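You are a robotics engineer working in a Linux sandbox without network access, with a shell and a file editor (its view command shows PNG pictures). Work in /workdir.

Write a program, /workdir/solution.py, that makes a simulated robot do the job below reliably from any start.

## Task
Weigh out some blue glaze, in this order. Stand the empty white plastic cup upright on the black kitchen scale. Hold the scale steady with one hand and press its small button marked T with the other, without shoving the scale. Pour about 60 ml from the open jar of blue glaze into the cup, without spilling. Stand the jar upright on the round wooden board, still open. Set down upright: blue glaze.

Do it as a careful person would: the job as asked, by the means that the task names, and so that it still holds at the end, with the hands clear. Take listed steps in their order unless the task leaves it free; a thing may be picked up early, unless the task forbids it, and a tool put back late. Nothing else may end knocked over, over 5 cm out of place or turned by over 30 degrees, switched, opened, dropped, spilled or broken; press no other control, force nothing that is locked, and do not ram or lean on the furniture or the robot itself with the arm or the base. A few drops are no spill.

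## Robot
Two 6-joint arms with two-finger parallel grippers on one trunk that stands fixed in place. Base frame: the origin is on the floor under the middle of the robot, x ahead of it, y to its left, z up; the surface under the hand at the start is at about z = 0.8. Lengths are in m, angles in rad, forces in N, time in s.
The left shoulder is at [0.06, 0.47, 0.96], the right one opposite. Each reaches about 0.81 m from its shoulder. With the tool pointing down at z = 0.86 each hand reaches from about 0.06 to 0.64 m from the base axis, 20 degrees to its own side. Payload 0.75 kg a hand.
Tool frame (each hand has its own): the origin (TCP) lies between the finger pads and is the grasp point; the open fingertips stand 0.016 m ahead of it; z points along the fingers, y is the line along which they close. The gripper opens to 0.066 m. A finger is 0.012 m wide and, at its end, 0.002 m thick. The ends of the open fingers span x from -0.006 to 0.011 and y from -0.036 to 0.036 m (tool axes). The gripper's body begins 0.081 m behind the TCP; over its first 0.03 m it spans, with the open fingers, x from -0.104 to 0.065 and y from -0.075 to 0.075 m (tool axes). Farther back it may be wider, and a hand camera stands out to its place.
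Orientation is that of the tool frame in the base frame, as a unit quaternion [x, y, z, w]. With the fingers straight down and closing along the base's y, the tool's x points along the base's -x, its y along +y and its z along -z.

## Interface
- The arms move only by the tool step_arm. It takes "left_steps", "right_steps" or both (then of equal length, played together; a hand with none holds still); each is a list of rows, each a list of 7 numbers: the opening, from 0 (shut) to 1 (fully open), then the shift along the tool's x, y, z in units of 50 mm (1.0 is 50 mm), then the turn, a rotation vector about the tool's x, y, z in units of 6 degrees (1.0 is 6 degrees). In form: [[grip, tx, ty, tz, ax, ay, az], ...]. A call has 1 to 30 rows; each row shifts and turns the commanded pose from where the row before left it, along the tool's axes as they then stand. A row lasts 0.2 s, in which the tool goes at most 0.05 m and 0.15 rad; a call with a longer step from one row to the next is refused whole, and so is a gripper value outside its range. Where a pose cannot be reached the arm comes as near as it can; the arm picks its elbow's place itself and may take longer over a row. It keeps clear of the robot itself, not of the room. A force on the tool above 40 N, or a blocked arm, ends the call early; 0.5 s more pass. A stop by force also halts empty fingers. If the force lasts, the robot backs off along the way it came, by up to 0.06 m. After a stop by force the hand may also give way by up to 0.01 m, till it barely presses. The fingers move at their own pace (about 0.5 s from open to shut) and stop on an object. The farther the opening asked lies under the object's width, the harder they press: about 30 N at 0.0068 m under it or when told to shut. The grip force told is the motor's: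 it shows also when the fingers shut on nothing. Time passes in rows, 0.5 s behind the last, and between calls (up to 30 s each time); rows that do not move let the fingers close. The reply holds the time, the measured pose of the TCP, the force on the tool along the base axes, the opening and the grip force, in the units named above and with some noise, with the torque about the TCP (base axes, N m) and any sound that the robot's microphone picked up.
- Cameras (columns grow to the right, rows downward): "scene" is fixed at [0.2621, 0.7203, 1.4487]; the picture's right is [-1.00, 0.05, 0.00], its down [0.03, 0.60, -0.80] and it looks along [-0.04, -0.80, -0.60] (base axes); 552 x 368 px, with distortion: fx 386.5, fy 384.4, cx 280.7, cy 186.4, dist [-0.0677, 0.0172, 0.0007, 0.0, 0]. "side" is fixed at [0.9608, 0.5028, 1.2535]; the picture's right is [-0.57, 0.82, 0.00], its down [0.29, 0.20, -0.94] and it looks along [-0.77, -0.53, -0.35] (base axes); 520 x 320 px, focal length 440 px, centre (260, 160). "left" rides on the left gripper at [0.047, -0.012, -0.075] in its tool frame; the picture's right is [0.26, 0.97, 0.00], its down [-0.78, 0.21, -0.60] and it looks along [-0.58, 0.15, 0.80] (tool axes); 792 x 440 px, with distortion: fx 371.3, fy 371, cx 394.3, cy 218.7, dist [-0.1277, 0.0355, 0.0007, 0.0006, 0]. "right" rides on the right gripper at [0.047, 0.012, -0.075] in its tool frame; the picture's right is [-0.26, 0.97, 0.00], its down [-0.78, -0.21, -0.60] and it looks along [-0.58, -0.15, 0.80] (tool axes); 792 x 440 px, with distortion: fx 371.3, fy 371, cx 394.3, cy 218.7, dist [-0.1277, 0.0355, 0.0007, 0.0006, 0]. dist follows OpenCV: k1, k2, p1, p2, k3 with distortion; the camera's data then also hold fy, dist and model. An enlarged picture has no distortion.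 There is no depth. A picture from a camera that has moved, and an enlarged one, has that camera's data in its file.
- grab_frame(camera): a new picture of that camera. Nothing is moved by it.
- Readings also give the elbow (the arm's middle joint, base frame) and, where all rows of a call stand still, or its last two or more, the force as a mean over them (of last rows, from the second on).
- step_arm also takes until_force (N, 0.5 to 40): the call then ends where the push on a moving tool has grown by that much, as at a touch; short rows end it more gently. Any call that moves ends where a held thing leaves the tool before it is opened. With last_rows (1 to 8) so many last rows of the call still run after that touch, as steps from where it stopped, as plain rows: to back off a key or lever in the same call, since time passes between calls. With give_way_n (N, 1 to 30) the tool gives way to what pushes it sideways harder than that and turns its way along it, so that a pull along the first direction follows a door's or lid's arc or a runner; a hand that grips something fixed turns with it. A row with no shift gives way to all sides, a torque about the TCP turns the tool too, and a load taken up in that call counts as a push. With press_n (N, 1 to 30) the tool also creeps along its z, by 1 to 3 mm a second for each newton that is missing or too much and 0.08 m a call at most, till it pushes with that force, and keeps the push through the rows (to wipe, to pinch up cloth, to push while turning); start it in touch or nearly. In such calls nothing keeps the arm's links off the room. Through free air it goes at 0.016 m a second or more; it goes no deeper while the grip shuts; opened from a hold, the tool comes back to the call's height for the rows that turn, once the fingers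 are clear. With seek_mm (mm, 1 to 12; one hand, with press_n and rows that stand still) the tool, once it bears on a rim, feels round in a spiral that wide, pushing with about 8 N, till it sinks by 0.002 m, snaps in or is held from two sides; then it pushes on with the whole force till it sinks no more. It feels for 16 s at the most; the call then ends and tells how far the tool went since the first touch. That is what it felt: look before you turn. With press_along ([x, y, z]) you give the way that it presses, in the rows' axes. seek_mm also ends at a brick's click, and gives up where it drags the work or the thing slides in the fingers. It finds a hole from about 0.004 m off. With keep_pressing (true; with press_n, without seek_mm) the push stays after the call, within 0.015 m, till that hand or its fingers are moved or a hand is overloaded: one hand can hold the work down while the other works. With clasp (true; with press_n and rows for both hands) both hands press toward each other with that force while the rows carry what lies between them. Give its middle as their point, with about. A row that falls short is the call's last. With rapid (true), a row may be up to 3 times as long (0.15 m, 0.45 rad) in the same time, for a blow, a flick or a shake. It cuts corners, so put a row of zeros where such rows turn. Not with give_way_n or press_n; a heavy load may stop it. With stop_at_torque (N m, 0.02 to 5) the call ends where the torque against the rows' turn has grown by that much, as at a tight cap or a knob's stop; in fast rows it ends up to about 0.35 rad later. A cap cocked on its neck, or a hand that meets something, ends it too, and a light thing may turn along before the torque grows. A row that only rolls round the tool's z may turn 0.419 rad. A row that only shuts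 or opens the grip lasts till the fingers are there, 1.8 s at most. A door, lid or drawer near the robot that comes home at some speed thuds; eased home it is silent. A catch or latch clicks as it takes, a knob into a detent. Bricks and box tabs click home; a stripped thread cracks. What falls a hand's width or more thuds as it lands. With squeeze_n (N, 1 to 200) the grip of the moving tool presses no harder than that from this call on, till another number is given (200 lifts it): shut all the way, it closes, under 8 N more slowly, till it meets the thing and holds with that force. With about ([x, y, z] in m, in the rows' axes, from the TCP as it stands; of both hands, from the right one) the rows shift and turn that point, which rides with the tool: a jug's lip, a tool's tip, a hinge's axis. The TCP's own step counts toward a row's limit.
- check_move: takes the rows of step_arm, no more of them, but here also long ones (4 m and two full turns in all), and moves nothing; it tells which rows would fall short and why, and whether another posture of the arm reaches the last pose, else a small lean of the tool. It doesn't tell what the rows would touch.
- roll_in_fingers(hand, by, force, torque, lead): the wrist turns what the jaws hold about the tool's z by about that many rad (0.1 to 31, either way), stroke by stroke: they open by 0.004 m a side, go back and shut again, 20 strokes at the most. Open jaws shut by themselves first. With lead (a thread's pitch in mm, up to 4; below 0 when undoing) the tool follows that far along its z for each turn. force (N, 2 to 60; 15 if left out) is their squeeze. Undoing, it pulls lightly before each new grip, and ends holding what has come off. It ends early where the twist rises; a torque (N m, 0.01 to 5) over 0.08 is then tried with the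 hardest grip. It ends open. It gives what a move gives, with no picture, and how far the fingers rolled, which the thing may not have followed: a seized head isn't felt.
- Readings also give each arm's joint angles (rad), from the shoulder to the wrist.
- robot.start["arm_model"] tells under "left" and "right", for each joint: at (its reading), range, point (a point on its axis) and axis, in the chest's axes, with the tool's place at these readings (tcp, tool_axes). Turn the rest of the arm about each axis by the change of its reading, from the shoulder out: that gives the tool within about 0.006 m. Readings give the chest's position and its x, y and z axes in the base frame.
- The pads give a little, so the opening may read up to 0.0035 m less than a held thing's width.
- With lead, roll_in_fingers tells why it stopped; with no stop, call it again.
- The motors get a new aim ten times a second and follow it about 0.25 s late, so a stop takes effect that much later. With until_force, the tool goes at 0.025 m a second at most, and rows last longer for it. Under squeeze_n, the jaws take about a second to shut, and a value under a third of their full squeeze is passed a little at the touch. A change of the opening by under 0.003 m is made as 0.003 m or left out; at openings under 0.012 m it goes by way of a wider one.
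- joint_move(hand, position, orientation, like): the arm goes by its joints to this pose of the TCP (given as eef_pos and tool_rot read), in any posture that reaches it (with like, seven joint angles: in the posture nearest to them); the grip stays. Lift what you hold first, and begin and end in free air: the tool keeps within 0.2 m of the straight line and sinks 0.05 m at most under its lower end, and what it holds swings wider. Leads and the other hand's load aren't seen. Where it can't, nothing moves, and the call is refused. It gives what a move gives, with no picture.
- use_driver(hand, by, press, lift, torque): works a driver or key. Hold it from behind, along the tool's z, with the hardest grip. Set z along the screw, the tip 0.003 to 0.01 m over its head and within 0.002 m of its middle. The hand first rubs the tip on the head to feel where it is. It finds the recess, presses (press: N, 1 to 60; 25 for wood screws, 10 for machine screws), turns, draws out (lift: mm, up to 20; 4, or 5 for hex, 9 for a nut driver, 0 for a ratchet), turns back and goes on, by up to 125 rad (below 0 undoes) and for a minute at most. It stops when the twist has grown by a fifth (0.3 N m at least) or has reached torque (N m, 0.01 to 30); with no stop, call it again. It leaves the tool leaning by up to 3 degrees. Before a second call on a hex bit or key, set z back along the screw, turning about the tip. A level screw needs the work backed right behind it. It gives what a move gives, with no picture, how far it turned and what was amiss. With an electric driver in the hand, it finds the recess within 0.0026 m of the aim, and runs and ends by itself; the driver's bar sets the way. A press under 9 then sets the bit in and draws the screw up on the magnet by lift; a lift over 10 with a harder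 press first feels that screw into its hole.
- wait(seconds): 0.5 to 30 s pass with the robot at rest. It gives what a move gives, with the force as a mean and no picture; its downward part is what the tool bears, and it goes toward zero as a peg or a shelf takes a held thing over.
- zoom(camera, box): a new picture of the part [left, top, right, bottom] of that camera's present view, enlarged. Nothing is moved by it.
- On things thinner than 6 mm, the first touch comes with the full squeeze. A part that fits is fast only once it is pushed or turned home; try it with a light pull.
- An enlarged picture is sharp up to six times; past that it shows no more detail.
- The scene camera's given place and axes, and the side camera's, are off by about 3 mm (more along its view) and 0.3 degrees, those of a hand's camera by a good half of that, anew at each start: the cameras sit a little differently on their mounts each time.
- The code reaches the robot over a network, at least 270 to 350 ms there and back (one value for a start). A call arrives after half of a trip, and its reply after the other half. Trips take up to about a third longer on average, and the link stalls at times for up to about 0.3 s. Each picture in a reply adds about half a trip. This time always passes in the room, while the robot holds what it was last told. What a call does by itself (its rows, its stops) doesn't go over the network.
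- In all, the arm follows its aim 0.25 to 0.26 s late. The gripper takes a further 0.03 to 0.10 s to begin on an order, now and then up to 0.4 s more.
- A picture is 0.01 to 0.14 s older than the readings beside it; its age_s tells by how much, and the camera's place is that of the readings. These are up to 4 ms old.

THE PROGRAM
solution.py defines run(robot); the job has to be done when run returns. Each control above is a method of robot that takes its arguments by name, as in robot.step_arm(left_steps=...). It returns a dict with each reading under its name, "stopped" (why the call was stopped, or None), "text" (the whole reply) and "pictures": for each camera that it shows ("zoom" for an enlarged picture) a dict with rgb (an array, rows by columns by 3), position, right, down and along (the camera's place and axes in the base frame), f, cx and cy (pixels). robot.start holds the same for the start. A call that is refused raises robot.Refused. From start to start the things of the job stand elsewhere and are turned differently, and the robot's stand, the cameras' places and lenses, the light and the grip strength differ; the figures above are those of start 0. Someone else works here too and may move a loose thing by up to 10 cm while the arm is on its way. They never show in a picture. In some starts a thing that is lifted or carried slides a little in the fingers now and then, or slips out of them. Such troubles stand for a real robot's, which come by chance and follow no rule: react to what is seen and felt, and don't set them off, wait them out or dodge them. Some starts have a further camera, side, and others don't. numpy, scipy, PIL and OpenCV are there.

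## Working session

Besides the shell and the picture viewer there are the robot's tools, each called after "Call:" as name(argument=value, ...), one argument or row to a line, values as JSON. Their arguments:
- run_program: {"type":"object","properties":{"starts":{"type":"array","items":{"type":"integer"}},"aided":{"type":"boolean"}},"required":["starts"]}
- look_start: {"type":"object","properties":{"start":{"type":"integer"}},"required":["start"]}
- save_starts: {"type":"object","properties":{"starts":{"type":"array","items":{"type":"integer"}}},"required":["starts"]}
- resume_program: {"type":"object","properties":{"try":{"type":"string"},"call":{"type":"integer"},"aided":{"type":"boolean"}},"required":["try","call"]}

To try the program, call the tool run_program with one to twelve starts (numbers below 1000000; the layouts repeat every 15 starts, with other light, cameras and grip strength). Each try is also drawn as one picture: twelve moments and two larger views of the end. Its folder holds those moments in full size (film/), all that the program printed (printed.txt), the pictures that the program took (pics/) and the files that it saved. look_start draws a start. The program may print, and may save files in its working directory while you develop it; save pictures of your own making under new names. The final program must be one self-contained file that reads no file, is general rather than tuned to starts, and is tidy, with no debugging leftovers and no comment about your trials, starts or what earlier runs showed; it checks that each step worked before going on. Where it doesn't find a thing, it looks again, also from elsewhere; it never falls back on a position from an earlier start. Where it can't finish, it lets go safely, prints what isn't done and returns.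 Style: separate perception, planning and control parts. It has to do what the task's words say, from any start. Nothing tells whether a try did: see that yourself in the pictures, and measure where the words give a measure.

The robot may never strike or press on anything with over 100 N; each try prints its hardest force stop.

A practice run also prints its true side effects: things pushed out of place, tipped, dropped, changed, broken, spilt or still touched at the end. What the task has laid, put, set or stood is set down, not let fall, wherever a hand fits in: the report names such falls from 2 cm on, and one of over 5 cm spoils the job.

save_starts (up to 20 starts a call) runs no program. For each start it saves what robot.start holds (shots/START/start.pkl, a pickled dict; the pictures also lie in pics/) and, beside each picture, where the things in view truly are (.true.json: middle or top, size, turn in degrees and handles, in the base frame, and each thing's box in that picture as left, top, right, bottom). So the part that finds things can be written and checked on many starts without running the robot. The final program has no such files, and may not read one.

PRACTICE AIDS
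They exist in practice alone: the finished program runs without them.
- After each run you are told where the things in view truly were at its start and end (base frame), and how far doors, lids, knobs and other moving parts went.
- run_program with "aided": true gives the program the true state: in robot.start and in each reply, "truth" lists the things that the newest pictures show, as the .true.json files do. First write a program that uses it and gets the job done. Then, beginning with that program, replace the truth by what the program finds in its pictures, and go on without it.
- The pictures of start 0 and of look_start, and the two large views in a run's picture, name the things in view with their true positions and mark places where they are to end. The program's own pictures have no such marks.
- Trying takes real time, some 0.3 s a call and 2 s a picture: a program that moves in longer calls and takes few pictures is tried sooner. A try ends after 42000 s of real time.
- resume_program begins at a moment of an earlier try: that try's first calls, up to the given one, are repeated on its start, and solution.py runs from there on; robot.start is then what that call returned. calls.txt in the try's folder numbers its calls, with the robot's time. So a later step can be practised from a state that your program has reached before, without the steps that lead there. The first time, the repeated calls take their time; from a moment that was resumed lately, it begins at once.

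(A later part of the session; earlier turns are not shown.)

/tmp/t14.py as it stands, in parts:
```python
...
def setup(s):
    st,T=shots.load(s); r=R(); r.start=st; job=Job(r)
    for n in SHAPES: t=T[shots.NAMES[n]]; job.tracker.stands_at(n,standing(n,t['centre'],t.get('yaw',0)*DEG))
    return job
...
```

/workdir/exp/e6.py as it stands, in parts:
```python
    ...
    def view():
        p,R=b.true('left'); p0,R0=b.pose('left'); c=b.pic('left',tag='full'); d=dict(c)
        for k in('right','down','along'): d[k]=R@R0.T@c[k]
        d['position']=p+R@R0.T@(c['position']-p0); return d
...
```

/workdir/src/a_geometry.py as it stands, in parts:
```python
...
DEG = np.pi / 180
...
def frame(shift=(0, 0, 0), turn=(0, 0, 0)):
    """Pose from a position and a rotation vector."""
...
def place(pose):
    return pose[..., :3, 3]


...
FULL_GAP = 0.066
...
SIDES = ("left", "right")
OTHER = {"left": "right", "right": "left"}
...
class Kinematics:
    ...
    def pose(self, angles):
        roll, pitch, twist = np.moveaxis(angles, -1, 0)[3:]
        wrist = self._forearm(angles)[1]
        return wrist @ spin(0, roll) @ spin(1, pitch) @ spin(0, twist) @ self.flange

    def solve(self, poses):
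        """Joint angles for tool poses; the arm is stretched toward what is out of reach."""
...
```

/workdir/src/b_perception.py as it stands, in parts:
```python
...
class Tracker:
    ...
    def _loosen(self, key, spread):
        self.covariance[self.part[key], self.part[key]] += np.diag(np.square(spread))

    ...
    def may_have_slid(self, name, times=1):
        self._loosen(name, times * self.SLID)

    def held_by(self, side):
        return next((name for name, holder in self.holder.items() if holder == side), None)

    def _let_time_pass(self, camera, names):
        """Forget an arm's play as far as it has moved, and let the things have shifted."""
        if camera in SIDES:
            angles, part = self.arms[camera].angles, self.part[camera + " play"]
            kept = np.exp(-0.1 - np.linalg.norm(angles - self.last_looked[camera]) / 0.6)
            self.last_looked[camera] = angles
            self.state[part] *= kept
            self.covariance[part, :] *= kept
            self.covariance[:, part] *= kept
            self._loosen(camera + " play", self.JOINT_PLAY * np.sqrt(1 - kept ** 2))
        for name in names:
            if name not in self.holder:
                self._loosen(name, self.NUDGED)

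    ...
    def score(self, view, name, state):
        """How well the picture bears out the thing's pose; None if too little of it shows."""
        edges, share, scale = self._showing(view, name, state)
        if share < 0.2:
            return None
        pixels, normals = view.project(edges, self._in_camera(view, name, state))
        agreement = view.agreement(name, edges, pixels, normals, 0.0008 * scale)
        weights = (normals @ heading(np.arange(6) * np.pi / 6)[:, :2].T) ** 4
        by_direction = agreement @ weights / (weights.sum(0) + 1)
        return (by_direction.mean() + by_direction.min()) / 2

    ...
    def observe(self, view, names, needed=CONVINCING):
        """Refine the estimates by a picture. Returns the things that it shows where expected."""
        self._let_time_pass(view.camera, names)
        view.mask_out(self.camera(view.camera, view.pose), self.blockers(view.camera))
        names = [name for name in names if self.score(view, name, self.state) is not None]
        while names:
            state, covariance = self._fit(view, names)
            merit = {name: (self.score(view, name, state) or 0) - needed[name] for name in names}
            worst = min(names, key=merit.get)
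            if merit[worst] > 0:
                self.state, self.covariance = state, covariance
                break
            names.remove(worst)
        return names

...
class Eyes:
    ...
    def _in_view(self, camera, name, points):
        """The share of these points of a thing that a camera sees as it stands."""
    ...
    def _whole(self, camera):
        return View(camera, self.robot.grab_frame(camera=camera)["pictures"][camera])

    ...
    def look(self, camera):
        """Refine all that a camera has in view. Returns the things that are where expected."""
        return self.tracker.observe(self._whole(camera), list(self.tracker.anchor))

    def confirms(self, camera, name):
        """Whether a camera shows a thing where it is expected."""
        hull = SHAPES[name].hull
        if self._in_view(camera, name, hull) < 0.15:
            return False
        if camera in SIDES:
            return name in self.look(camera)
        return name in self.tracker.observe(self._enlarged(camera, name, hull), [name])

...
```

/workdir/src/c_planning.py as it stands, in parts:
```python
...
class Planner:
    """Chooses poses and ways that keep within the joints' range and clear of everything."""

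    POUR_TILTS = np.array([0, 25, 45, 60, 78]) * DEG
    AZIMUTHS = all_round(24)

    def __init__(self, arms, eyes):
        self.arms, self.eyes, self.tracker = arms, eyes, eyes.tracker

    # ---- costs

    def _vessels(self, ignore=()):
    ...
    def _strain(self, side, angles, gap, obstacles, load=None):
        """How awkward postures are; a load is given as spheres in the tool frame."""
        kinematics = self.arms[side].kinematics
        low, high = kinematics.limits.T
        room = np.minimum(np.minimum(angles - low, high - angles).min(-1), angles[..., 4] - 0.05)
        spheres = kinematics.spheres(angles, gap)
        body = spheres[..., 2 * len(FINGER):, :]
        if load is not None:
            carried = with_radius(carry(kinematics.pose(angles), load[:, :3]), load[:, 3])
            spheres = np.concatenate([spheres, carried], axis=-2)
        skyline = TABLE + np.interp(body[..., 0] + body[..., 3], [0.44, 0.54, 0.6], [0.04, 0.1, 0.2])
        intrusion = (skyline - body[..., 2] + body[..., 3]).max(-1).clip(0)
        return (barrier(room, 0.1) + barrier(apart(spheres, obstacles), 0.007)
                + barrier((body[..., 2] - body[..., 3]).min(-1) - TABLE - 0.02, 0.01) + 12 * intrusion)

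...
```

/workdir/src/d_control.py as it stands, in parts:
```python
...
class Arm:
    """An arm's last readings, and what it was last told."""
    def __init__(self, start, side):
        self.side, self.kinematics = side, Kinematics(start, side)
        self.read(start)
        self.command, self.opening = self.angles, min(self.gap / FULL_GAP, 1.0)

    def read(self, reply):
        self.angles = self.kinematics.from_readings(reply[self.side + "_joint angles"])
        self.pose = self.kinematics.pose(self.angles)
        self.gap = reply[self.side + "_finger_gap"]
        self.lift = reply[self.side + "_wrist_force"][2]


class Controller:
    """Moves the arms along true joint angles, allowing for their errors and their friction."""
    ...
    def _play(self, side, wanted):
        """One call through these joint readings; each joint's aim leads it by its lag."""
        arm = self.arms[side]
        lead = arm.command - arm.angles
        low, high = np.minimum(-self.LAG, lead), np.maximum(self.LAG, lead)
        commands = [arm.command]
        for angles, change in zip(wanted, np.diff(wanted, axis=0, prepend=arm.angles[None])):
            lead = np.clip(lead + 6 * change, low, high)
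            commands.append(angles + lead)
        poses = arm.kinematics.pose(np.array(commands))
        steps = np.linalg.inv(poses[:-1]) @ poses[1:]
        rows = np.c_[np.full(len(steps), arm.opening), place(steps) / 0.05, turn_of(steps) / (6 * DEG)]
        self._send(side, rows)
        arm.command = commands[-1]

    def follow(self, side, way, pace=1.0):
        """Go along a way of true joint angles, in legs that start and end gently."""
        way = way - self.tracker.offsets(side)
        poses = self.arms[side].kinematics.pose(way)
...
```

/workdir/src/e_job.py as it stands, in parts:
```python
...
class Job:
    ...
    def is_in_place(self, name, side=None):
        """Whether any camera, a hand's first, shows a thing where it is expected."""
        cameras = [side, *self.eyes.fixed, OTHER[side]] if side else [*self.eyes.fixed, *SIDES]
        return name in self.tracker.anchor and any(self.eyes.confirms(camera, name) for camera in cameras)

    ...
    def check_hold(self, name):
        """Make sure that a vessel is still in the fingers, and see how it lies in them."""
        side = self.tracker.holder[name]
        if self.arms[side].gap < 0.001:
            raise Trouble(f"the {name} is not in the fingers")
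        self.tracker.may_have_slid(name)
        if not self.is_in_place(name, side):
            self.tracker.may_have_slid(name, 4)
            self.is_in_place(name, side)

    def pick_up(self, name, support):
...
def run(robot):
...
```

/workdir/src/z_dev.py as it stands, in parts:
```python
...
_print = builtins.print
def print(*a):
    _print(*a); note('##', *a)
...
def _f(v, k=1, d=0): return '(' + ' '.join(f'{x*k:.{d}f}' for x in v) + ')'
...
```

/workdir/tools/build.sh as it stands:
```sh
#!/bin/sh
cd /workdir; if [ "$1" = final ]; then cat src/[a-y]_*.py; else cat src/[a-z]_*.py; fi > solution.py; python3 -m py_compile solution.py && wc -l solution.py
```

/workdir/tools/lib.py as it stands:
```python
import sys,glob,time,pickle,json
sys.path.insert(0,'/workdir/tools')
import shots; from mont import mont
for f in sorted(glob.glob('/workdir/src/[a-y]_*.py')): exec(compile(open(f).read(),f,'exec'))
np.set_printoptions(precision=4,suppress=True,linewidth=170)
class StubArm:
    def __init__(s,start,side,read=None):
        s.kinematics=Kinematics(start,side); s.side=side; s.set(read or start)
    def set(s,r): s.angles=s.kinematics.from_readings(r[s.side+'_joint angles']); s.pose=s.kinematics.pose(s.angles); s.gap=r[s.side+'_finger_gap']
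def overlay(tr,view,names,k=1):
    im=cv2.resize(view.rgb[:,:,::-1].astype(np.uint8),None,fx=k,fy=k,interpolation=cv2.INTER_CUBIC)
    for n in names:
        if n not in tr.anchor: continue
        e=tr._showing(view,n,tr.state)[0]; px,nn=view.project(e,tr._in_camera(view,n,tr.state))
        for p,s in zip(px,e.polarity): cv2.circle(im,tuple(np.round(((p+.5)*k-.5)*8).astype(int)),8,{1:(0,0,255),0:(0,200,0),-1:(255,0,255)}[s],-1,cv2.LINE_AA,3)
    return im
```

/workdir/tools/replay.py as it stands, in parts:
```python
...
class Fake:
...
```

```bash
cd /workdir; cat > /tmp/t16.py <<'E'
exec(open('/tmp/t15.py').read().split("\nif __name__=='__main__':\n  H")[0])
def history2(run):
    F=Fake(run); out=[]; arms={h:Arm(F.start,h) for h in SIDES}; cmd={h:arms[h].pose for h in SIDES}
    for i,(n,k,r) in enumerate(F.D['log']):
        if n not in('step_arm','wait') or isinstance(r,str): continue
        before={h:arms[h].angles for h in SIDES}
        for a in arms.values(): a.read(r)
        for h in SIDES:
            rows=k.get(h+'_steps')
            if not rows: continue
            P=[cmd[h]]
            for w in rows: P.append(P[-1]@frame(np.array(w[1:4])*.05,np.array(w[4:])*6*DEG))
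            cmd[h]=arms[h].pose if r['stopped'] else P[-1]; Q=arms[h].kinematics.solve(np.array(P))
            out.append(dict(n=i+1,h=h,q0=before[h],q=arms[h].angles,Q=Q,kin=arms[h].kinematics,F=arms[h].lift))
    return out
def evaluate(H,own,other,thr,show=False,LAG=Controller.LAG):
    band={h:np.array([-LAG,LAG]) for h in SIDES}; E=[]
    for x in H:
        b=band[x['h']]; q=x['q0'].copy(); lead0=x['Q'][0]-q; lo,hi=np.minimum(b[0],lead0),np.maximum(b[1],lead0); s=np.zeros(6); run=np.zeros(6)
        for c in x['Q']:
            q2=np.clip(q,c-hi,c-lo); d=q2-q; run=np.where(d*run<0,d,run+d); q=q2
        e=place(x['kin'].pose(x['q'])-x['kin'].pose(q))*1e3; E.append((x['n'],np.linalg.norm(e)))
        if show: _print(x['n'],x['h'],_f(e,1,1),'run',_f(run,1/DEG,1),'lead',_f(x['Q'][-1]-x['q'],1/DEG,2),'err',_f(x['q']-q,1/DEG,2),x['F'])
        lead=x['Q'][-1]-x['q']; real=run+x['q']-q
        for j in range(6):
            if abs(real[j])>thr and real[j]*run[j]>0:
                k=int(run[j]>0); d=np.clip(lead[j],-3*DEG,3*DEG)-b[k,j]; b[k,j]+=own*d; b[1-k,j]+=other*d
    return np.array(E)
if __name__=='__main__':
  H=history2(sys.argv[1])
  for own,other in [(0,0),(.7,.7),(1,1),(1,.6),(1,.3),(1,0),(.7,.4),(.5,.3),(.5,.5),(.7,.2)]:
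    E=evaluate(H,own,other,.1*DEG); P=(E[:,0]>123)&(E[:,0]<172)
    _print(own,other,np.percentile(E[:,1],[50,75,90]).round(1),E[:,1].mean().round(2),'pour',E[P,1].mean().round(2),E[P,1].max().round(1))
  evaluate([x for x in H if x['n']>100],1,.6,.1*DEG,True)
E
python3 /tmp/t16.py 017_start2
```

```text
0 0 [2.  3.9 6.3] 3.08 pour 6.34 21.4
0.7 0.7 [2.1 3.8 5.7] 2.87 pour 5.13 23.7
1 1 [2.2 3.7 6.8] 3.04 pour 5.25 23.7
1 0.6 [2.5 4.6 8.4] 3.83 pour 6.14 23.7
1 0.3 [2.5 4.4 9.4] 3.87 pour 6.27 14.6
1 0 [2.5 4.3 8.4] 3.57 pour 5.32 14.5
0.7 0.4 [2.3 4.  7.5] 3.3 pour 5.3 21.9
0.5 0.3 [2.1 3.5 6.5] 3.02 pour 4.94 21.1
0.5 0.5 [2.1 3.5 5.4] 2.81 pour 4.94 23.7
0.7 0.2 [2.2 4.  7. ] 3.28 pour 4.91 15.1
102 right (-0.2 -0.1 0.4) run (0.0 0.0 0.0 0.0 0.0 0.0) lead (0.52 0.03 -0.16 -0.52 0.37 0.62) err (0.00 -0.11 0.00 0.00 0.00 -0.40) 4.4
103 right (-1.4 1.1 -0.2) run (19.8 36.3 -10.4 -12.4 -20.4 29.1) lead (0.01 0.77 -0.50 -0.08 -0.16 0.00) err (0.51 -0.02 0.10 -0.44 -0.04 0.61) -1.3
105 right (-1.2 1.0 -0.6) run (-0.3 2.5 3.6 0.0 -6.1 1.0) lead (-0.37 0.73 0.26 0.21 -0.05 -0.02) err (0.19 0.04 0.08 0.11 -0.11 0.03) 6.2
106 right (2.0 -0.3 0.6) run (-0.3 0.0 0.0 0.0 0.1 -0.1) lead (-0.11 0.36 -0.25 -0.05 0.18 -0.02) err (-0.26 0.11 -0.29 0.00 0.11 -0.31) -2.0
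107 right (1.3 -0.1 1.0) run (0.3 0.0 0.3 -0.2 0.0 0.2) lead (0.27 -0.70 0.49 -0.17 -0.09 0.38) err (-0.21 0.00 -0.23 0.09 0.11 -0.21) 0.7
109 right (-0.4 0.4 -0.6) run (0.2 3.2 3.1 -0.6 -6.4 1.8) lead (0.15 0.56 0.60 -0.13 -0.26 0.58) err (0.12 0.18 -0.11 -0.04 0.14 -0.21) 5.4
111 right (-1.6 -1.3 -2.4) run (0.0 0.0 0.0 0.0 0.0 0.0) lead (0.04 0.44 0.20 -0.01 -0.08 0.07) err (0.11 0.11 0.40 -0.11 -0.17 0.52) 5.8
112 right (-0.0 0.0 -0.0) run (0.0 0.0 0.0 0.0 0.0 0.0) lead (0.04 0.44 0.20 -0.01 -0.08 0.18) err (0.00 0.00 0.00 0.00 0.00 -0.11) 5.2
113 right (-1.3 -0.7 -3.3) run (0.0 -2.8 -2.5 0.5 5.3 -1.7) lead (0.04 -1.12 -0.70 0.16 0.40 -0.10) err (0.00 0.25 0.35 0.16 -0.31 0.28) -11.3
117 left (-2.4 0.3 1.5) run (-8.9 20.3 2.5 -35.7 -24.1 21.9) lead (-0.26 1.22 0.23 -0.36 -0.31 0.21) err (-0.30 -0.47 0.17 0.11 0.11 -0.01) 7.2
118 left (-0.0 -1.2 -1.0) run (0.0 0.0 0.0 0.0 0.0 0.0) lead (-0.26 0.93 0.23 -0.02 -0.19 -0.14) err (0.00 0.29 0.00 -0.34 -0.11 0.34) 3.7
121 right (0.8 1.5 -0.4) run (0.5 42.6 -79.2 -1.9 -0.1 -38.2) lead (0.09 -0.49 0.93 -0.07 -0.74 -0.03) err (0.06 0.90 -1.63 -0.10 0.67 -0.06) -9.7
124 right (-0.1 -0.0 -11.5) run (8.3 -5.5 15.2 -24.0 -9.0 8.2) lead (0.17 -2.43 0.67 -0.39 -0.32 0.38) err (-0.08 0.77 0.69 0.31 -0.41 0.05) 2.1
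127 right (-0.8 -2.0 8.0) run (0.7 10.4 -19.5 -4.9 12.5 -4.8) lead (0.16 0.30 -0.38 -0.25 0.29 0.28) err (0.01 -1.26 0.90 -0.13 -0.04 -0.34) -6.8
130 right (-0.8 0.1 -0.9) run (0.7 6.6 -11.4 -4.8 5.8 -3.8) lead (0.10 2.36 -4.64 -0.93 1.91 -1.46) err (0.06 -2.06 4.26 0.67 -1.62 1.75) -3.1
133 right (1.1 -0.5 11.6) run (0.8 0.0 2.5 -2.1 -0.5 2.1) lead (0.22 -2.36 4.97 0.07 -1.70 2.29) err (-0.12 2.01 -6.41 -0.99 2.37 -2.75) 1.0
136 right (-1.4 -1.0 -4.2) run (0.7 0.0 0.5 -2.9 -0.3 1.1) lead (0.16 -0.51 1.41 -0.39 -0.89 1.09) err (0.06 -1.32 3.56 0.46 -0.81 1.20) -1.9
139 right (1.3 2.2 -23.5) run (0.8 -2.2 5.4 -4.1 -2.0 2.6) lead (0.14 -2.66 0.72 -0.50 -0.27 0.22) err (0.02 2.16 0.69 0.11 -0.62 0.87) -2.4
142 right (-0.4 0.1 1.7) run (1.4 -2.7 5.9 -1.8 -2.1 4.3) lead (0.08 -2.25 0.24 -0.50 -0.05 0.37) err (0.06 -0.41 0.48 0.00 -0.21 -0.15) -0.5
145 right (1.3 -0.3 2.0) run (0.7 -0.2 3.2 -2.2 -1.1 2.8) lead (0.18 -2.19 0.48 -0.33 0.02 0.61) err (-0.10 -0.06 -0.24 -0.17 -0.08 -0.24) -0.8
148 right (-1.3 -1.8 -11.6) run (0.6 0.3 1.0 -2.5 0.0 1.8) lead (0.19 0.65 -0.68 -0.53 0.35 -0.04) err (-0.01 0.65 1.16 0.20 0.11 0.65) 1.3
151 right (-1.4 0.4 0.6) run (0.7 0.8 0.0 -2.8 0.0 1.0) lead (0.12 -0.01 0.18 -0.55 0.07 0.57) err (0.07 0.67 -1.49 0.02 0.92 -0.61) 0.2
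154 right (-0.0 0.3 -2.2) run (0.5 0.0 2.5 -1.5 -0.7 1.7) lead (0.14 -1.83 0.29 -0.72 0.05 0.32) err (-0.01 0.23 -0.11 0.16 -0.02 0.24) -2.9
158 right (-0.9 -0.8 4.1) run (0.3 0.0 0.0 -1.8 0.0 0.3) lead (0.13 -1.83 -0.05 -0.64 0.20 0.42) err (0.01 -0.11 -0.57 -0.08 0.63 -0.09) -7.1
162 right (-0.7 -1.7 0.8) run (0.3 1.5 0.6 -1.5 0.0 0.9) lead (0.18 -0.36 0.93 -0.38 -0.23 0.73) err (-0.05 0.35 -0.64 -0.26 0.86 -0.32) 0.5
166 right (-0.6 -0.6 -2.3) run (0.3 0.0 0.2 -1.7 0.0 0.3) lead (0.20 -0.89 0.75 -0.75 0.29 0.79) err (-0.03 0.06 0.18 0.37 0.11 -0.05) -0.6
170 right (-0.5 -0.0 -0.7) run (0.3 0.0 0.5 -1.0 -0.3 1.2) lead (0.11 -0.99 0.36 -0.46 0.05 0.24) err (0.09 0.00 0.39 -0.29 -0.01 0.54) -0.7
173 right (-2.8 -2.5 20.7) run (-16.7 -3.4 -23.2 56.5 10.2 -21.7) lead (-0.18 -0.02 -1.05 0.27 0.51 0.02) err (0.11 -2.06 -0.15 -0.25 1.03 -0.44) -2.3
177 left (-0.5 -0.2 -0.3) run (8.8 -19.5 -3.2 36.4 24.2 -22.8) lead (-0.40 -0.18 -0.73 0.79 0.45 -0.74) err (0.44 -0.29 0.23 -0.60 -0.31 0.54) -8.4
178 right (1.6 -1.1 -12.6) run (-14.6 -43.9 71.7 -0.4 -29.1 -1.1) lead (0.15 -1.59 0.44 -0.45 -0.04 0.21) err (-0.33 1.46 0.44 0.14 -0.53 -0.19) 0.4
179 right (-0.9 -0.2 -0.4) run (-13.3 5.7 25.8 -2.5 -21.5 4.1) lead (0.22 0.60 0.36 -0.64 -0.12 0.67) err (-0.07 -0.01 0.08 0.19 0.08 0.32) 5.1
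184 right (0.4 0.3 0.5) run (0.3 1.0 1.9 -0.4 -3.4 1.2) lead (0.21 0.53 0.56 -0.55 -0.33 0.46) err (0.08 0.08 -0.20 -0.09 0.21 0.21) 4.6
185 right (-0.9 -0.2 -1.2) run (0.0 0.7 0.4 -0.1 -0.9 0.3) lead (0.15 0.58 0.21 -0.45 0.00 0.48) err (0.06 -0.05 0.35 -0.10 -0.33 -0.02) 5.9
186 right (0.4 0.1 3.1) run (-0.0 0.4 0.4 -0.1 -0.6 0.2) lead (0.15 1.02 0.30 -0.46 -0.23 0.47) err (0.00 -0.44 -0.09 0.01 0.23 0.02) 8.8
187 right (1.4 -0.0 2.2) run (0.0 0.3 0.3 -0.1 -0.4 0.2) lead (0.21 1.17 0.59 -0.42 -0.44 0.68) err (-0.06 -0.15 -0.28 -0.04 0.20 -0.21) 12.9
188 right (-0.3 -0.3 -4.1) run (0.0 0.0 0.0 0.0 0.0 0.0) lead (0.21 0.71 0.30 -0.30 0.14 0.62) err (0.00 0.46 0.29 -0.11 -0.57 0.06) 6.9
189 right (-0.7 -0.3 -0.5) run (0.0 0.0 0.0 0.0 0.0 0.0) lead (0.21 0.71 0.19 -0.30 0.14 0.62) err (0.00 0.00 0.11 0.00 0.00 0.00) 3.6
190 right (2.7 3.1 4.2) run (0.0 -5.8 -5.6 1.5 11.9 -4.2) lead (0.21 -1.23 -0.43 -0.38 0.18 0.02) err (0.00 -0.02 -0.97 0.58 0.41 -0.13) -8.7
192 right (-1.4 -4.4 0.1) run (7.5 -32.6 4.6 16.7 20.1 11.0) lead (0.84 -0.31 0.28 -0.15 0.23 0.79) err (-0.63 -0.91 0.61 -0.23 -0.06 -0.24) 5.3
```

```bash
cd /workdir; python3 - <<'E'
def sub(p,*pairs):
    s=open(p).read()
    for a,b in pairs:
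        assert s.count(a)==1,(p,a,s.count(a)); s=s.replace(a,b)
    open(p,'w').write(s)
open('tools/ed.py','w').write('''def sub(p,*pairs):
    p='/workdir/src/'+p; s=open(p).read()
    for a,b in pairs:
        assert s.count(a)==1,(p,a,s.count(a)); s=s.replace(a,b)
    open(p,'w').write(s)
''')
sub('src/d_control.py',
("""        self.command, self.opening = self.angles, min(self.gap / FULL_GAP, 1.0)
""","""        self.command, self.opening = self.angles, min(self.gap / FULL_GAP, 1.0)
        self.droop = np.zeros(6)
"""),
('''        """One call through these joint readings; each joint's aim leads it by its lag."""
        arm = self.arms[side]
        lead = arm.command - arm.angles
        low, high = np.minimum(-self.LAG, lead), np.maximum(self.LAG, lead)
''','''        """One call through these joint readings.

        A joint's aim leads it by its droop, which is learnt, and by its lag in the way it turns.
        """
        arm = self.arms[side]
        before, lead = arm.angles, arm.command - arm.angles
        lag = self.LAG * (1.3 if self.tracker.held_by(side) == "jar" else 1)
        low, high = np.minimum(arm.droop - lag, lead), np.maximum(arm.droop + lag, lead)
'''),
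("""        arm.command = commands[-1]
""","""        arm.command = commands[-1]
        pulled = 1.0 * (lead == high) - (lead == low)
        turned = (pulled != 0) & (np.abs(arm.angles - before) > 0.2 * DEG)
        arm.droop += 0.5 * turned * (arm.command - arm.angles - pulled * lag - arm.droop)
"""))
sub('src/c_planning.py',
("""        room = np.minimum(np.minimum(angles - low, high - angles).min(-1), angles[..., 4] - 0.05)
""","""        bends = np.minimum(angles[..., 2] - kinematics.zero[2] - 0.4, angles[..., 4] - 0.05)
        room = np.minimum(np.minimum(angles - low, high - angles).min(-1), bends)
"""),
("np.array([0, 25, 45, 60, 78]) * DEG","np.array([0, 20, 30, 45, 60, 78]) * DEG"))
sub('src/b_perception.py',
('''    def _let_time_pass(self, camera, names):
        """Forget an arm's play as far as it has moved, and let the things have shifted."""
        if camera in SIDES:
            angles, part = self.arms[camera].angles, self.part[camera + " play"]
            kept = np.exp(-0.1 - np.linalg.norm(angles - self.last_looked[camera]) / 0.6)
            self.last_looked[camera] = angles
''','''    def _let_time_pass(self, names):
        """Forget an arm's play as far as it has moved, and let the things have shifted."""
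        for side in SIDES:
            angles, part = self.arms[side].angles, self.part[side + " play"]
            kept = np.exp(-0.1 - np.linalg.norm(angles - self.last_looked[side]) / 0.6)
            self.last_looked[side] = angles
'''),
('self._loosen(camera + " play"','self._loosen(side + " play"'),
("self._let_time_pass(view.camera, names)","self._let_time_pass(names)"),
("""        if share < 0.2:
            return None""","""        if share < 0.2 and len(edges.points) < 30:
            return None"""),
('''        return self.tracker.observe(self._whole(camera), list(self.tracker.anchor))
''','''        names = [name for name in self.tracker.anchor if name != self.tracker.held_by(camera)]
        return self.tracker.observe(self._whole(camera), names)
'''),
("""        if self._in_view(camera, name, hull) < 0.15:
            return False
        if camera in SIDES:
""","""        if not self._in_view(camera, name, hull):
            return False
        if camera in SIDES:
"""))
sub('src/e_job.py',
("""        self.tracker.may_have_slid(name)
        if not self.is_in_place(name, side):
            self.tracker.may_have_slid(name, 4)
            self.is_in_place(name, side)
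""","""        for times in (1, 4):
            self.tracker.may_have_slid(name, times)
            if self.is_in_place(name, OTHER[side]):
                return
"""))
E
python3 /tmp/t14.py; python3 - <<'E'
exec(open('/tmp/t14.py').read().split("FULL=False")[0]); j=setup(0); k=j.arms['left'].kinematics; print(k.zero/DEG,k.limits.T/DEG,k.upper,k.fore)
E
```

```text
0 4s take 0.3 <left 6> set 0.2 reac 1.4 <right 13 13> take 0.8 <right 22> pour 0.2 <az 150> look 0.8 set 0.2
1 5s take 0.3 <left 6> set 0.2 reac 1.5 <right 13 13> take 0.8 <right 22> pour 0.2 <az 150> look 0.8 set 0.2
2 5s take 0.5 <left 6> set 0.4 reac 0.9 <left 26 0> take 0.8 <right 22> pour 0.3 <az 150> look 0.9 set 0.2
3 5s take 0.2 <left 6> set 0.1 reac 0.8 <left 13 13> take 0.8 <right 22> pour 0.3 <az 315> look 1.0 set 0.2
4 5s take 0.3 <left 6> set 0.2 reac 0.8 <right 13 13> take 0.5 <right 12> pour 0.3 <az 315> look 0.8 set 0.2
5 4s take 0.2 <left 6> set 0.2 reac 1.1 <right 13 13> take 0.8 <right 22> pour 0.2 <az 315> look 0.8 set 0.2
6 5s take 0.3 <left 6> set 0.2 reac 0.9 <left 26 0> take 0.8 <right 22> pour 0.3 <az 165> look 0.8 set 0.2
7 5s take 0.2 <left 6> set 0.2 reac 0.8 <left 13 13> take 0.8 <right 22> pour 0.2 <az 165> look 0.8 set 0.2
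8 5s take 0.2 <left 6> set 0.2 reac 0.8 <left 13 13> take 0.5 <right 12> pour 0.2 <az 195> look 0.6 set 0.2
9 5s take 0.2 <left 6> set 0.1 reac 0.8 <left 13 13> take 1.2 <right 22> pour 0.7 <az 150> look 0.9 set 0.2
10 5s take 0.4 <left 6> set 0.3 reac 0.7 <left 13 13> take 0.5 <right 12> pour 0.3 <az 165> look 0.8 set 0.2
11 5s take 0.3 <left 6> set 0.2 reac 0.8 <left 13 13> take 0.8 <right 22> pour 0.2 <az 165> look 0.8 set 0.2
12 5s take 0.2 <left 6> set 0.1 reac 0.8 <right 13 13> take 0.8 <right 12> pour 0.5 <az 150> look 0.8 set 0.2
13 5s take 0.2 <left 6> set 0.1 reac 0.8 <left 13 13> take 0.8 <right 22> pour 0.3 <az 165> look 0.8 set 0.2
14 5s take 0.3 <left 6> set 0.2 reac 0.9 <left 13 13> take 0.8 <right 22> pour 0.3 <az 165> look 0.8 set 0.2
[  0.0106 -11.2396  11.2485   0.       0.       0.    ] [[-175.0002 -103.9999    2.0002 -175.0002 -105.0002 -175.0002]
 [ 175.0002   70.      178.0002  175.0002  125.9997  175.0002]] 0.30585543970967727 0.29995924723201983
```

```bash
cd /workdir; tools/build.sh
```

```text
1641 solution.py
```

Call:
run_program(
  starts=[0,1,3,4,5],
  aided=true,
)

```text
start 0: the program ran to its end; ended at 415 s after 221 calls; force stops 0; side effects: none; picture: runs/018_start0/film.png
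truly, at the start (base frame, m): mixing cup middle [0.329, 0.288, 0.838], turned 23.0 degrees; scale pan top [0.366, -0.018, 0.818], turned 91.0 degrees; scale middle [0.384, -0.018, 0.809], turned 91.0 degrees; scale tare button middle [0.469, 0.039, 0.819], slid to -0.0 (shut 0.0, open 0.002); blue glaze jar middle [0.428, -0.179, 0.841], turned -179.0 degrees; wooden bat middle [0.359, -0.376, 0.804], turned -176.0 degrees; large ball of soft clay middle [0.6, 0.06, 0.834]; wooden rib middle [0.58, 0.222, 0.803], turned -20.0 degrees; small ball of soft clay middle [0.61, -0.055, 0.831]; clay board middle [0.605, 0.0, 0.806], turned -88.0 degrees
truly, at the end (base frame, m): mixing cup middle [0.37, -0.021, 0.856], turned -38.0 degrees; scale pan top [0.366, -0.018, 0.818], turned 91.0 degrees; scale middle [0.384, -0.018, 0.809], turned 91.0 degrees; scale tare button middle [0.469, 0.039, 0.819], slid to -0.0 (shut 0.0, open 0.002); blue glaze jar middle [0.363, -0.376, 0.849], turned 179.0 degrees; wooden bat middle [0.359, -0.376, 0.804], turned -176.0 degrees; blue glaze jar lid middle [0.35, -0.56, 0.807], turned -90.0 degrees; rolling pin middle [0.535, -0.34, 0.828], turned -90.0 degrees; drill direction selector middle [0.618, 0.404, 0.932], slid to 0.004 (shut -0.004, open 0.004); cordless drill middle [0.608, 0.399, 0.893], turned 10.0 degrees; drill trigger middle [0.637, 0.404, 0.915], slid to -0.0 (shut 0.0, open 0.008)
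truly, parts that move: scale tare button slides from 0 (shut) to 2 (open) mm: -0 at the start, -0 to 1.8 on the way, -0 at the end; drill direction selector slides from -4 (shut) to 4 (open) mm: 4 at the start, 4 to 4 on the way, 4 at the end; drill trigger slides from 0 (shut) to 8 (open) mm: -0 at the start, -0 to -0 on the way, -0 at the end; drill clutch ring turns from 0 (shut) to 320 (open) degrees: 320.4 at the start, 320.4 to 320.4 on the way, 320.4 at the end
Setback: the cup was not where it had been.
Setback: found no safe way to move the left arm.
Done: the scale shows 62 g of glaze.

start 1: the program ran to its end; ended at 457 s after 237 calls; force stops 0; side effects: none; picture: runs/018_start1/film.png
truly, at the start (base frame, m): mixing cup middle [0.306, 0.221, 0.838], turned -114.0 degrees; scale pan top [0.333, -0.006, 0.818], turned 87.0 degrees; scale middle [0.351, -0.007, 0.809], turned 87.0 degrees; scale tare button middle [0.44, 0.043, 0.819], slid to -0.0 (shut 0.0, open 0.002); blue glaze jar middle [0.408, -0.151, 0.841], turned 179.0 degrees; wooden bat middle [0.375, -0.326, 0.804], turned 89.0 degrees; wooden rib middle [0.58, 0.222, 0.803], turned -20.0 degrees; large ball of soft clay middle [0.6, 0.06, 0.834]; small ball of soft clay middle [0.61, -0.055, 0.831]; drill direction selector middle [0.618, 0.404, 0.932], slid to 0.004 (shut -0.004, open 0.004); cordless drill middle [0.608, 0.399, 0.893], turned 10.0 degrees; clay board middle [0.605, 0.0, 0.806], turned -88.0 degrees; rolling pin middle [0.535, -0.34, 0.828], turned -90.0 degrees; drill trigger middle [0.637, 0.404, 0.915], slid to -0.0 (shut 0.0, open 0.008); drill clutch ring middle [0.663, 0.408, 0.958], turned to 320.4 degrees (shut 0.0, open 320.0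)
truly, at the end (base frame, m): mixing cup middle [0.332, -0.005, 0.856], turned -163.0 degrees; scale pan top [0.333, -0.006, 0.818], turned 87.0 degrees; scale middle [0.351, -0.007, 0.809], turned 87.0 degrees; scale tare button middle [0.44, 0.043, 0.819], slid to -0.0 (shut 0.0, open 0.002); blue glaze jar middle [0.374, -0.326, 0.849], turned 148.0 degrees; wooden bat middle [0.375, -0.326, 0.804], turned 89.0 degrees; blue glaze jar lid middle [0.35, -0.56, 0.807], turned -90.0 degrees; rolling pin middle [0.535, -0.34, 0.828], turned -90.0 degrees; cordless drill middle [0.608, 0.399, 0.893], turned 10.0 degrees; water bowl middle [0.37, 0.68, 0.831], turned -90.0 degrees; drill trigger middle [0.637, 0.404, 0.915], slid to -0.0 (shut 0.0, open 0.008)
truly, parts that move: scale tare button slides from 0 (shut) to 2 (open) mm: -0 at the start, -0 to 1.2 on the way, -0 at the end; drill direction selector slides from -4 (shut) to 4 (open) mm: 4 at the start, 4 to 4 on the way, 4 at the end; drill trigger slides from 0 (shut) to 8 (open) mm: -0 at the start, -0 to -0 on the way, -0 at the end; drill clutch ring turns from 0 (shut) to 320 (open) degrees: 320.4 at the start, 320.4 to 320.4 on the way, 320.4 at the end; drill chuck with its bit turns from 0 (shut) to 90 (open) degrees: 0 at the start, 0 to 0 on the way, 0 at the end; wheel speed dial turns from 0 (shut) to 240 (open) degrees: 0 at the start, 0 to 0 on the way, 0 at the end
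Setback: the cup was not where it had been.
Done: the scale shows 63 g of glaze.

start 3: the program ran to its end; ended at 347 s after 201 calls; force stops 0; side effects: none; picture: runs/018_start3/film.png
truly, at the start (base frame, m): mixing cup middle [0.367, 0.182, 0.838], turned 111.0 degrees; scale pan top [0.34, 0.002, 0.818], turned -74.0 degrees; scale middle [0.323, -0.003, 0.809], turned -74.0 degrees; scale tare button middle [0.255, -0.079, 0.819], slid to -0.0 (shut 0.0, open 0.002); blue glaze jar middle [0.374, -0.186, 0.841], turned -94.0 degrees; wooden bat middle [0.325, -0.36, 0.804], turned -90.0 degrees; large ball of soft clay middle [0.55, 0.06, 0.834]; small ball of soft clay middle [0.56, -0.055, 0.831]; wooden rib middle [0.53, 0.223, 0.803], turned -20.0 degrees; rolling pin middle [0.485, -0.34, 0.828], turned -90.0 degrees; clay board middle [0.555, 0.0, 0.806], turned -88.0 degrees
truly, at the end (base frame, m): mixing cup middle [0.343, 0.0, 0.856], turned 69.0 degrees; scale pan top [0.34, 0.002, 0.818], turned -74.0 degrees; scale middle [0.323, -0.003, 0.809], turned -74.0 degrees; scale tare button middle [0.255, -0.079, 0.819], slid to -0.0 (shut 0.0, open 0.002); blue glaze jar middle [0.325, -0.359, 0.849], turned -43.0 degrees; wooden bat middle [0.325, -0.36, 0.804], turned -90.0 degrees; blue glaze jar lid middle [0.3, -0.56, 0.807], turned -90.0 degrees; rolling pin middle [0.485, -0.34, 0.828], turned -90.0 degrees; cordless drill middle [0.558, 0.399, 0.893], turned 10.0 degrees; drill trigger middle [0.587, 0.404, 0.915], slid to -0.0 (shut 0.0, open 0.008); drill clutch ring middle [0.613, 0.409, 0.958], turned to 320.4 degrees (shut 0.0, open 320.0); wheel speed dial middle [0.47, 0.622, 0.854], turned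 to 0.0 degrees (shut 0.0, open 240.0); water bowl middle [0.32, 0.68, 0.831], turned -90.0 degrees; wooden rib middle [0.53, 0.223, 0.803], turned -20.0 degrees; drill chuck with its bit middle [0.65, 0.415, 0.958], turned to 0.0 degrees (shut 0.0, open 90.0); cut-out clay disc middle [0.58, -0.33, 0.809], turned -90.0 degrees
truly, parts that move: scale tare button slides from 0 (shut) to 2 (open) mm: -0 at the start, -0 to 1.7 on the way, -0 at the end; drill trigger slides from 0 (shut) to 8 (open) mm: -0 at the start, -0 to -0 on the way, -0 at the end; drill clutch ring turns from 0 (shut) to 320 (open) degrees: 320.4 at the start, 320.4 to 320.4 on the way, 320.4 at the end; drill chuck with its bit turns from 0 (shut) to 90 (open) degrees: 0 at the start, 0 to 0 on the way, 0 at the end; wheel speed dial turns from 0 (shut) to 240 (open) degrees: 0 at the start, 0 to 0 on the way, 0 at the end; drill direction selector slides from -4 (shut) to 4 (open) mm: 4 at the start, 4 to 4 on the way, 4 at the end
Done: the scale shows 60 g of glaze.

start 4: the program ran to its end; ended at 346 s after 196 calls; force stops 0; side effects: none; picture: runs/018_start4/film.png
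truly, at the start (base frame, m): mixing cup middle [0.301, 0.17, 0.838], turned 102.0 degrees; scale pan top [0.323, -0.028, 0.818], turned 90.0 degrees; scale middle [0.341, -0.028, 0.809], turned 90.0 degrees; scale tare button middle [0.427, 0.028, 0.819], slid to -0.0 (shut 0.0, open 0.002); blue glaze jar middle [0.257, -0.173, 0.841], turned -6.0 degrees; wooden bat middle [0.325, -0.36, 0.804], turned -90.0 degrees; rolling pin middle [0.485, -0.34, 0.828], turned -90.0 degrees; small ball of soft clay middle [0.56, -0.055, 0.831]; large ball of soft clay middle [0.55, 0.06, 0.834]; clay board middle [0.555, 0.0, 0.806], turned -88.0 degrees; wooden rib middle [0.53, 0.222, 0.803], turned -20.0 degrees; cut-out clay disc middle [0.58, -0.33, 0.809], turned -90.0 degrees; cut-out clay disc middle [0.6, -0.31, 0.809], turned -90.0 degrees; scrap dish middle [0.6, -0.33, 0.818], turned -90.0 degrees; cut-out clay disc middle [0.6, -0.35, 0.809], turned -90.0 degrees; cut-out clay disc middle [0.62, -0.33, 0.809], turned -90.0 degrees
truly, at the end (base frame, m): mixing cup middle [0.324, -0.03, 0.856], turned 58.0 degrees; scale pan top [0.323, -0.028, 0.818], turned 91.0 degrees; scale middle [0.341, -0.028, 0.809], turned 91.0 degrees; scale tare button middle [0.426, 0.028, 0.819], slid to -0.0 (shut 0.0, open 0.002); blue glaze jar middle [0.321, -0.356, 0.849], turned -35.0 degrees; wooden bat middle [0.325, -0.36, 0.804], turned -90.0 degrees; blue glaze jar lid middle [0.3, -0.56, 0.807], turned -90.0 degrees; rolling pin middle [0.485, -0.34, 0.828], turned -90.0 degrees; cordless drill middle [0.558, 0.399, 0.893], turned 10.0 degrees; drill trigger middle [0.587, 0.404, 0.915], slid to -0.0 (shut 0.0, open 0.008); drill clutch ring middle [0.613,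 0.408, 0.958], turned to 320.4 degrees (shut 0.0, open 320.0); wheel speed dial middle [0.47, 0.622, 0.854], turned to 0.0 degrees (shut 0.0, open 240.0); water bowl middle [0.32, 0.68, 0.831], turned -90.0 degrees; wooden rib middle [0.53, 0.222, 0.803], turned -20.0 degrees; drill chuck with its bit middle [0.65, 0.415, 0.958], turned to 0.0 degrees (shut 0.0, open 90.0); cut-out clay disc middle [0.58, -0.33, 0.809], turned -90.0 degrees
truly, parts that move: scale tare button slides from 0 (shut) to 2 (open) mm: -0 at the start, -0 to 1.2 on the way, -0 at the end; drill trigger slides from 0 (shut) to 8 (open) mm: -0 at the start, -0 to -0 on the way, -0 at the end; drill clutch ring turns from 0 (shut) to 320 (open) degrees: 320.4 at the start, 320.4 to 320.4 on the way, 320.4 at the end; drill chuck with its bit turns from 0 (shut) to 90 (open) degrees: 0 at the start, 0 to 0 on the way, 0 at the end; wheel speed dial turns from 0 (shut) to 240 (open) degrees: 0 at the start, 0 to 0 on the way, 0 at the end
Done: the scale shows 60 g of glaze.

start 5: the program ran to its end; ended at 346 s after 196 calls; force stops 0; side effects: none; picture: runs/018_start5/film.png
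truly, at the start (base frame, m): mixing cup middle [0.288, 0.227, 0.838], turned 9.0 degrees; scale pan top [0.33, 0.018, 0.818], turned 66.0 degrees; scale middle [0.346, 0.011, 0.809], turned 66.0 degrees; scale tare button middle [0.447, 0.027, 0.819], slid to -0.0 (shut 0.0, open 0.002); blue glaze jar middle [0.438, -0.181, 0.841], turned 72.0 degrees; wooden bat middle [0.359, -0.38, 0.804], turned -83.0 degrees; large ball of soft clay middle [0.6, 0.06, 0.834]; rolling pin middle [0.535, -0.34, 0.828], turned -90.0 degrees; small ball of soft clay middle [0.61, -0.055, 0.831]
truly, at the end (base frame, m): mixing cup middle [0.329, 0.018, 0.856], turned 31.0 degrees; scale pan top [0.33, 0.018, 0.818], turned 66.0 degrees; scale middle [0.346, 0.011, 0.809], turned 66.0 degrees; scale tare button middle [0.447, 0.027, 0.819], slid to -0.0 (shut 0.0, open 0.002); blue glaze jar middle [0.36, -0.38, 0.849], turned 28.0 degrees; wooden bat middle [0.359, -0.38, 0.804], turned -83.0 degrees; blue glaze jar lid middle [0.35, -0.56, 0.807], turned -90.0 degrees; rolling pin middle [0.535, -0.34, 0.828], turned -90.0 degrees; cordless drill middle [0.608, 0.399, 0.893], turned 10.0 degrees; water bowl middle [0.37, 0.68, 0.831], turned -90.0 degrees; drill trigger middle [0.637, 0.404, 0.915], slid to -0.0 (shut 0.0, open 0.008); wheel speed dial middle [0.52, 0.622, 0.854], turned to 0.0 degrees (shut 0.0, open 240.0); drill clutch ring middle [0.663, 0.408, 0.958], turned to 320.4 degrees (shut 0.0, open 320.0)
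truly, parts that move: scale tare button slides from 0 (shut) to 2 (open) mm: -0 at the start, -0 to 1.1 on the way, -0 at the end; drill trigger slides from 0 (shut) to 8 (open) mm: -0 at the start, -0 to -0 on the way, -0 at the end; drill clutch ring turns from 0 (shut) to 320 (open) degrees: 320.4 at the start, 320.4 to 320.4 on the way, 320.4 at the end; wheel speed dial turns from 0 (shut) to 240 (open) degrees: 0 at the start, 0 to 0 on the way, 0 at the end; drill direction selector slides from -4 (shut) to 4 (open) mm: 4 at the start, 4 to 4 on the way, 4 at the end; drill chuck with its bit turns from 0 (shut) to 90 (open) degrees: 0 at the start, 0 to 0 on the way, 0 at the end
Done: the scale shows 61 g of glaze.
```

```bash
cd /workdir; grep -n "##" runs/018_start0/out.txt; awk '/survey ====/{f=1} f{print} /place_cup ====/{exit}' runs/018_start0/out.txt | cut -c1-190
```

```text
68:## Setback: the cup was not where it had been.
236:## Setback: found no safe way to move the left arm.
256:## Done: the scale shows 62 g of glaze.
[37 t=108.0] survey =========== (0.8 -0.2 -0.0 -2.2 -0.6 -0.5) (-1.2 0.1 0.5 1.3 0.0 -1.9) cpu 16.2
[38 t=108.0] observe sceneZ scale 0.76(2 -1 -1)
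[39 t=108.0] observe sceneZ cup 0.82(1 3 -0)
[40 t=117.6] move right (240 -360 1080) lean 0 err (-2 -3 2) q (32 -28 112 -1 96 -2)
[41 t=117.6] observe sceneZ cup 0.84(1 3 -0)
[41 t=117.6] grasp ('cup', 'scale') left grip (124 124 7)
[42 t=120.2] grip left 0.03 -> 0.0299
[43 t=123.4] move left (294 278 943) lean 6 err (-1 -2 -0) q (-44 -8 122 8 63 31)
[44 t=123.4] observe left scale 0.47(3 -1 -1) cup 0.69(2 2 0)
[45 t=126.3] reach left (294 276 910) lean 6 err (-0.3 -0.9 0.8) F 5.9 other 1.5 gap 0.0299
[46 t=126.3] observe left scale 0.47(3 -1 -1) cup! -0.05(28 69 0)
[47 t=129.5] reach left (294 276 970) lean 6 err (-0.1 0.2 -1.9) F -9.0 other 1.6 gap 0.0299
[47 t=129.5] viewpoint 
[48 t=133.9] move left (302 319 1128) lean 37 err (-1 -0 2) q (-58 -14 100 39 100 86)
[49 t=135.2] grip left 0.066 -> 0.066
[50 t=135.2] guesses left cup (306 220 875)
[51 t=135.2] observe leftZ cup 0.79(1 -2 -1)
## Setback: the cup was not where it had been.
[52 t=135.2] observe sceneZ scale 0.70(3 -1 -1)
[53 t=135.2] observe sceneZ cup 0.74(1 0 -1)
[54 t=144.8] move left (240 360 1080) lean 0 err (0 1 -0) q (-32 -28 113 1 96 4)
[55 t=144.8] observe sceneZ cup 0.81(1 1 -1)
[55 t=144.8] grasp ('cup', 'scale') left grip (124 124 7)
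[56 t=147.3] grip left 0.03 -> 0.0299
[57 t=150.8] move left (266 218 943) lean 6 err (-2 -2 0) q (-55 -3 118 8 63 34)
[58 t=150.8] observe left scale 0.63(3 -2 -1) cup 0.77(1 0 -1)
[60 t=154.8] reach left (266 218 909) lean 6 err (-0.4 0.2 -1.4) F 6.1 other -0.4 gap 0.0299
[61 t=154.8] observe left scale 0.57(4 -2 -1) cup 0.75(1 1 -0)
[64 t=159.9] reach left (266 217 873) lean 6 err (-0.2 -1.1 0.0) F -2.0 other -0.3 gap 0.0299
[65 t=159.9] observe left cup 0.81(2 1 -0)
[66 t=163.1] grip left 0 -> 0.0037
[67 t=164.2] grip left 0 -> 0.0037
[68 t=166.2] reach left (268 217 903) lean 6 err (0.0 0.3 -2.3) F -10.0 other 0.0 gap 0.0037
[69 t=166.2] observe sceneZ cup 0.72(2 3 2) tilt 1/1
[70 t=174.0] move left (346 9 919) lean 7 err (-0 1 -2) q (-59 36 64 2 74 92)
[71 t=174.0] observe sceneZ cup 0.88(3 1 2) tilt 1/1
[72 t=174.0] observe left jar 0.68(3 -3 1)
[73 t=174.0] observe sceneZ scale 0.67(3 -3 -1)
[76 t=180.0] reach left (346 9 902) lean 7 err (1.4 0.8 -3.4) F -8.1 other 0.1 gap 0.0037
[77 t=181.3] reach left (348 9 893) lean 7 err (1.6 0.6 2.5) F 2.3 other -0.2 gap 0.0037
[78 t=182.4] reach left (349 10 893) lean 7 err (-0.1 -0.6 0.6) F 4.4 other 0.6 gap 0.0037
[79 t=183.5] reach left (349 9 891) lean 7 err (0.2 -0.3 1.4) F 8.4 other 0.8 gap 0.0037
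[79 t=183.5] touch left True off (3.0 0.5 3.2)
[80 t=184.8] grip left 0.01 -> 0.0092
[81 t=186.0] grip left 0.023 -> 0.0232
[82 t=189.1] reach left (348 11 959) lean 7 err (-0.8 1.2 -8.6) F -8.5 other 0.6 gap 0.0232
[83 t=189.1] observe left cup 0.92(4 -2 -0) jar 0.62(3 -3 1)
[83 t=189.1] place_cup =========== (0.7 -0.3 0.1 -2.2 -0.9 -0.3) (-1.3 0.1 0.4 1.4 0.1 -2.0) cpu 3.7
```

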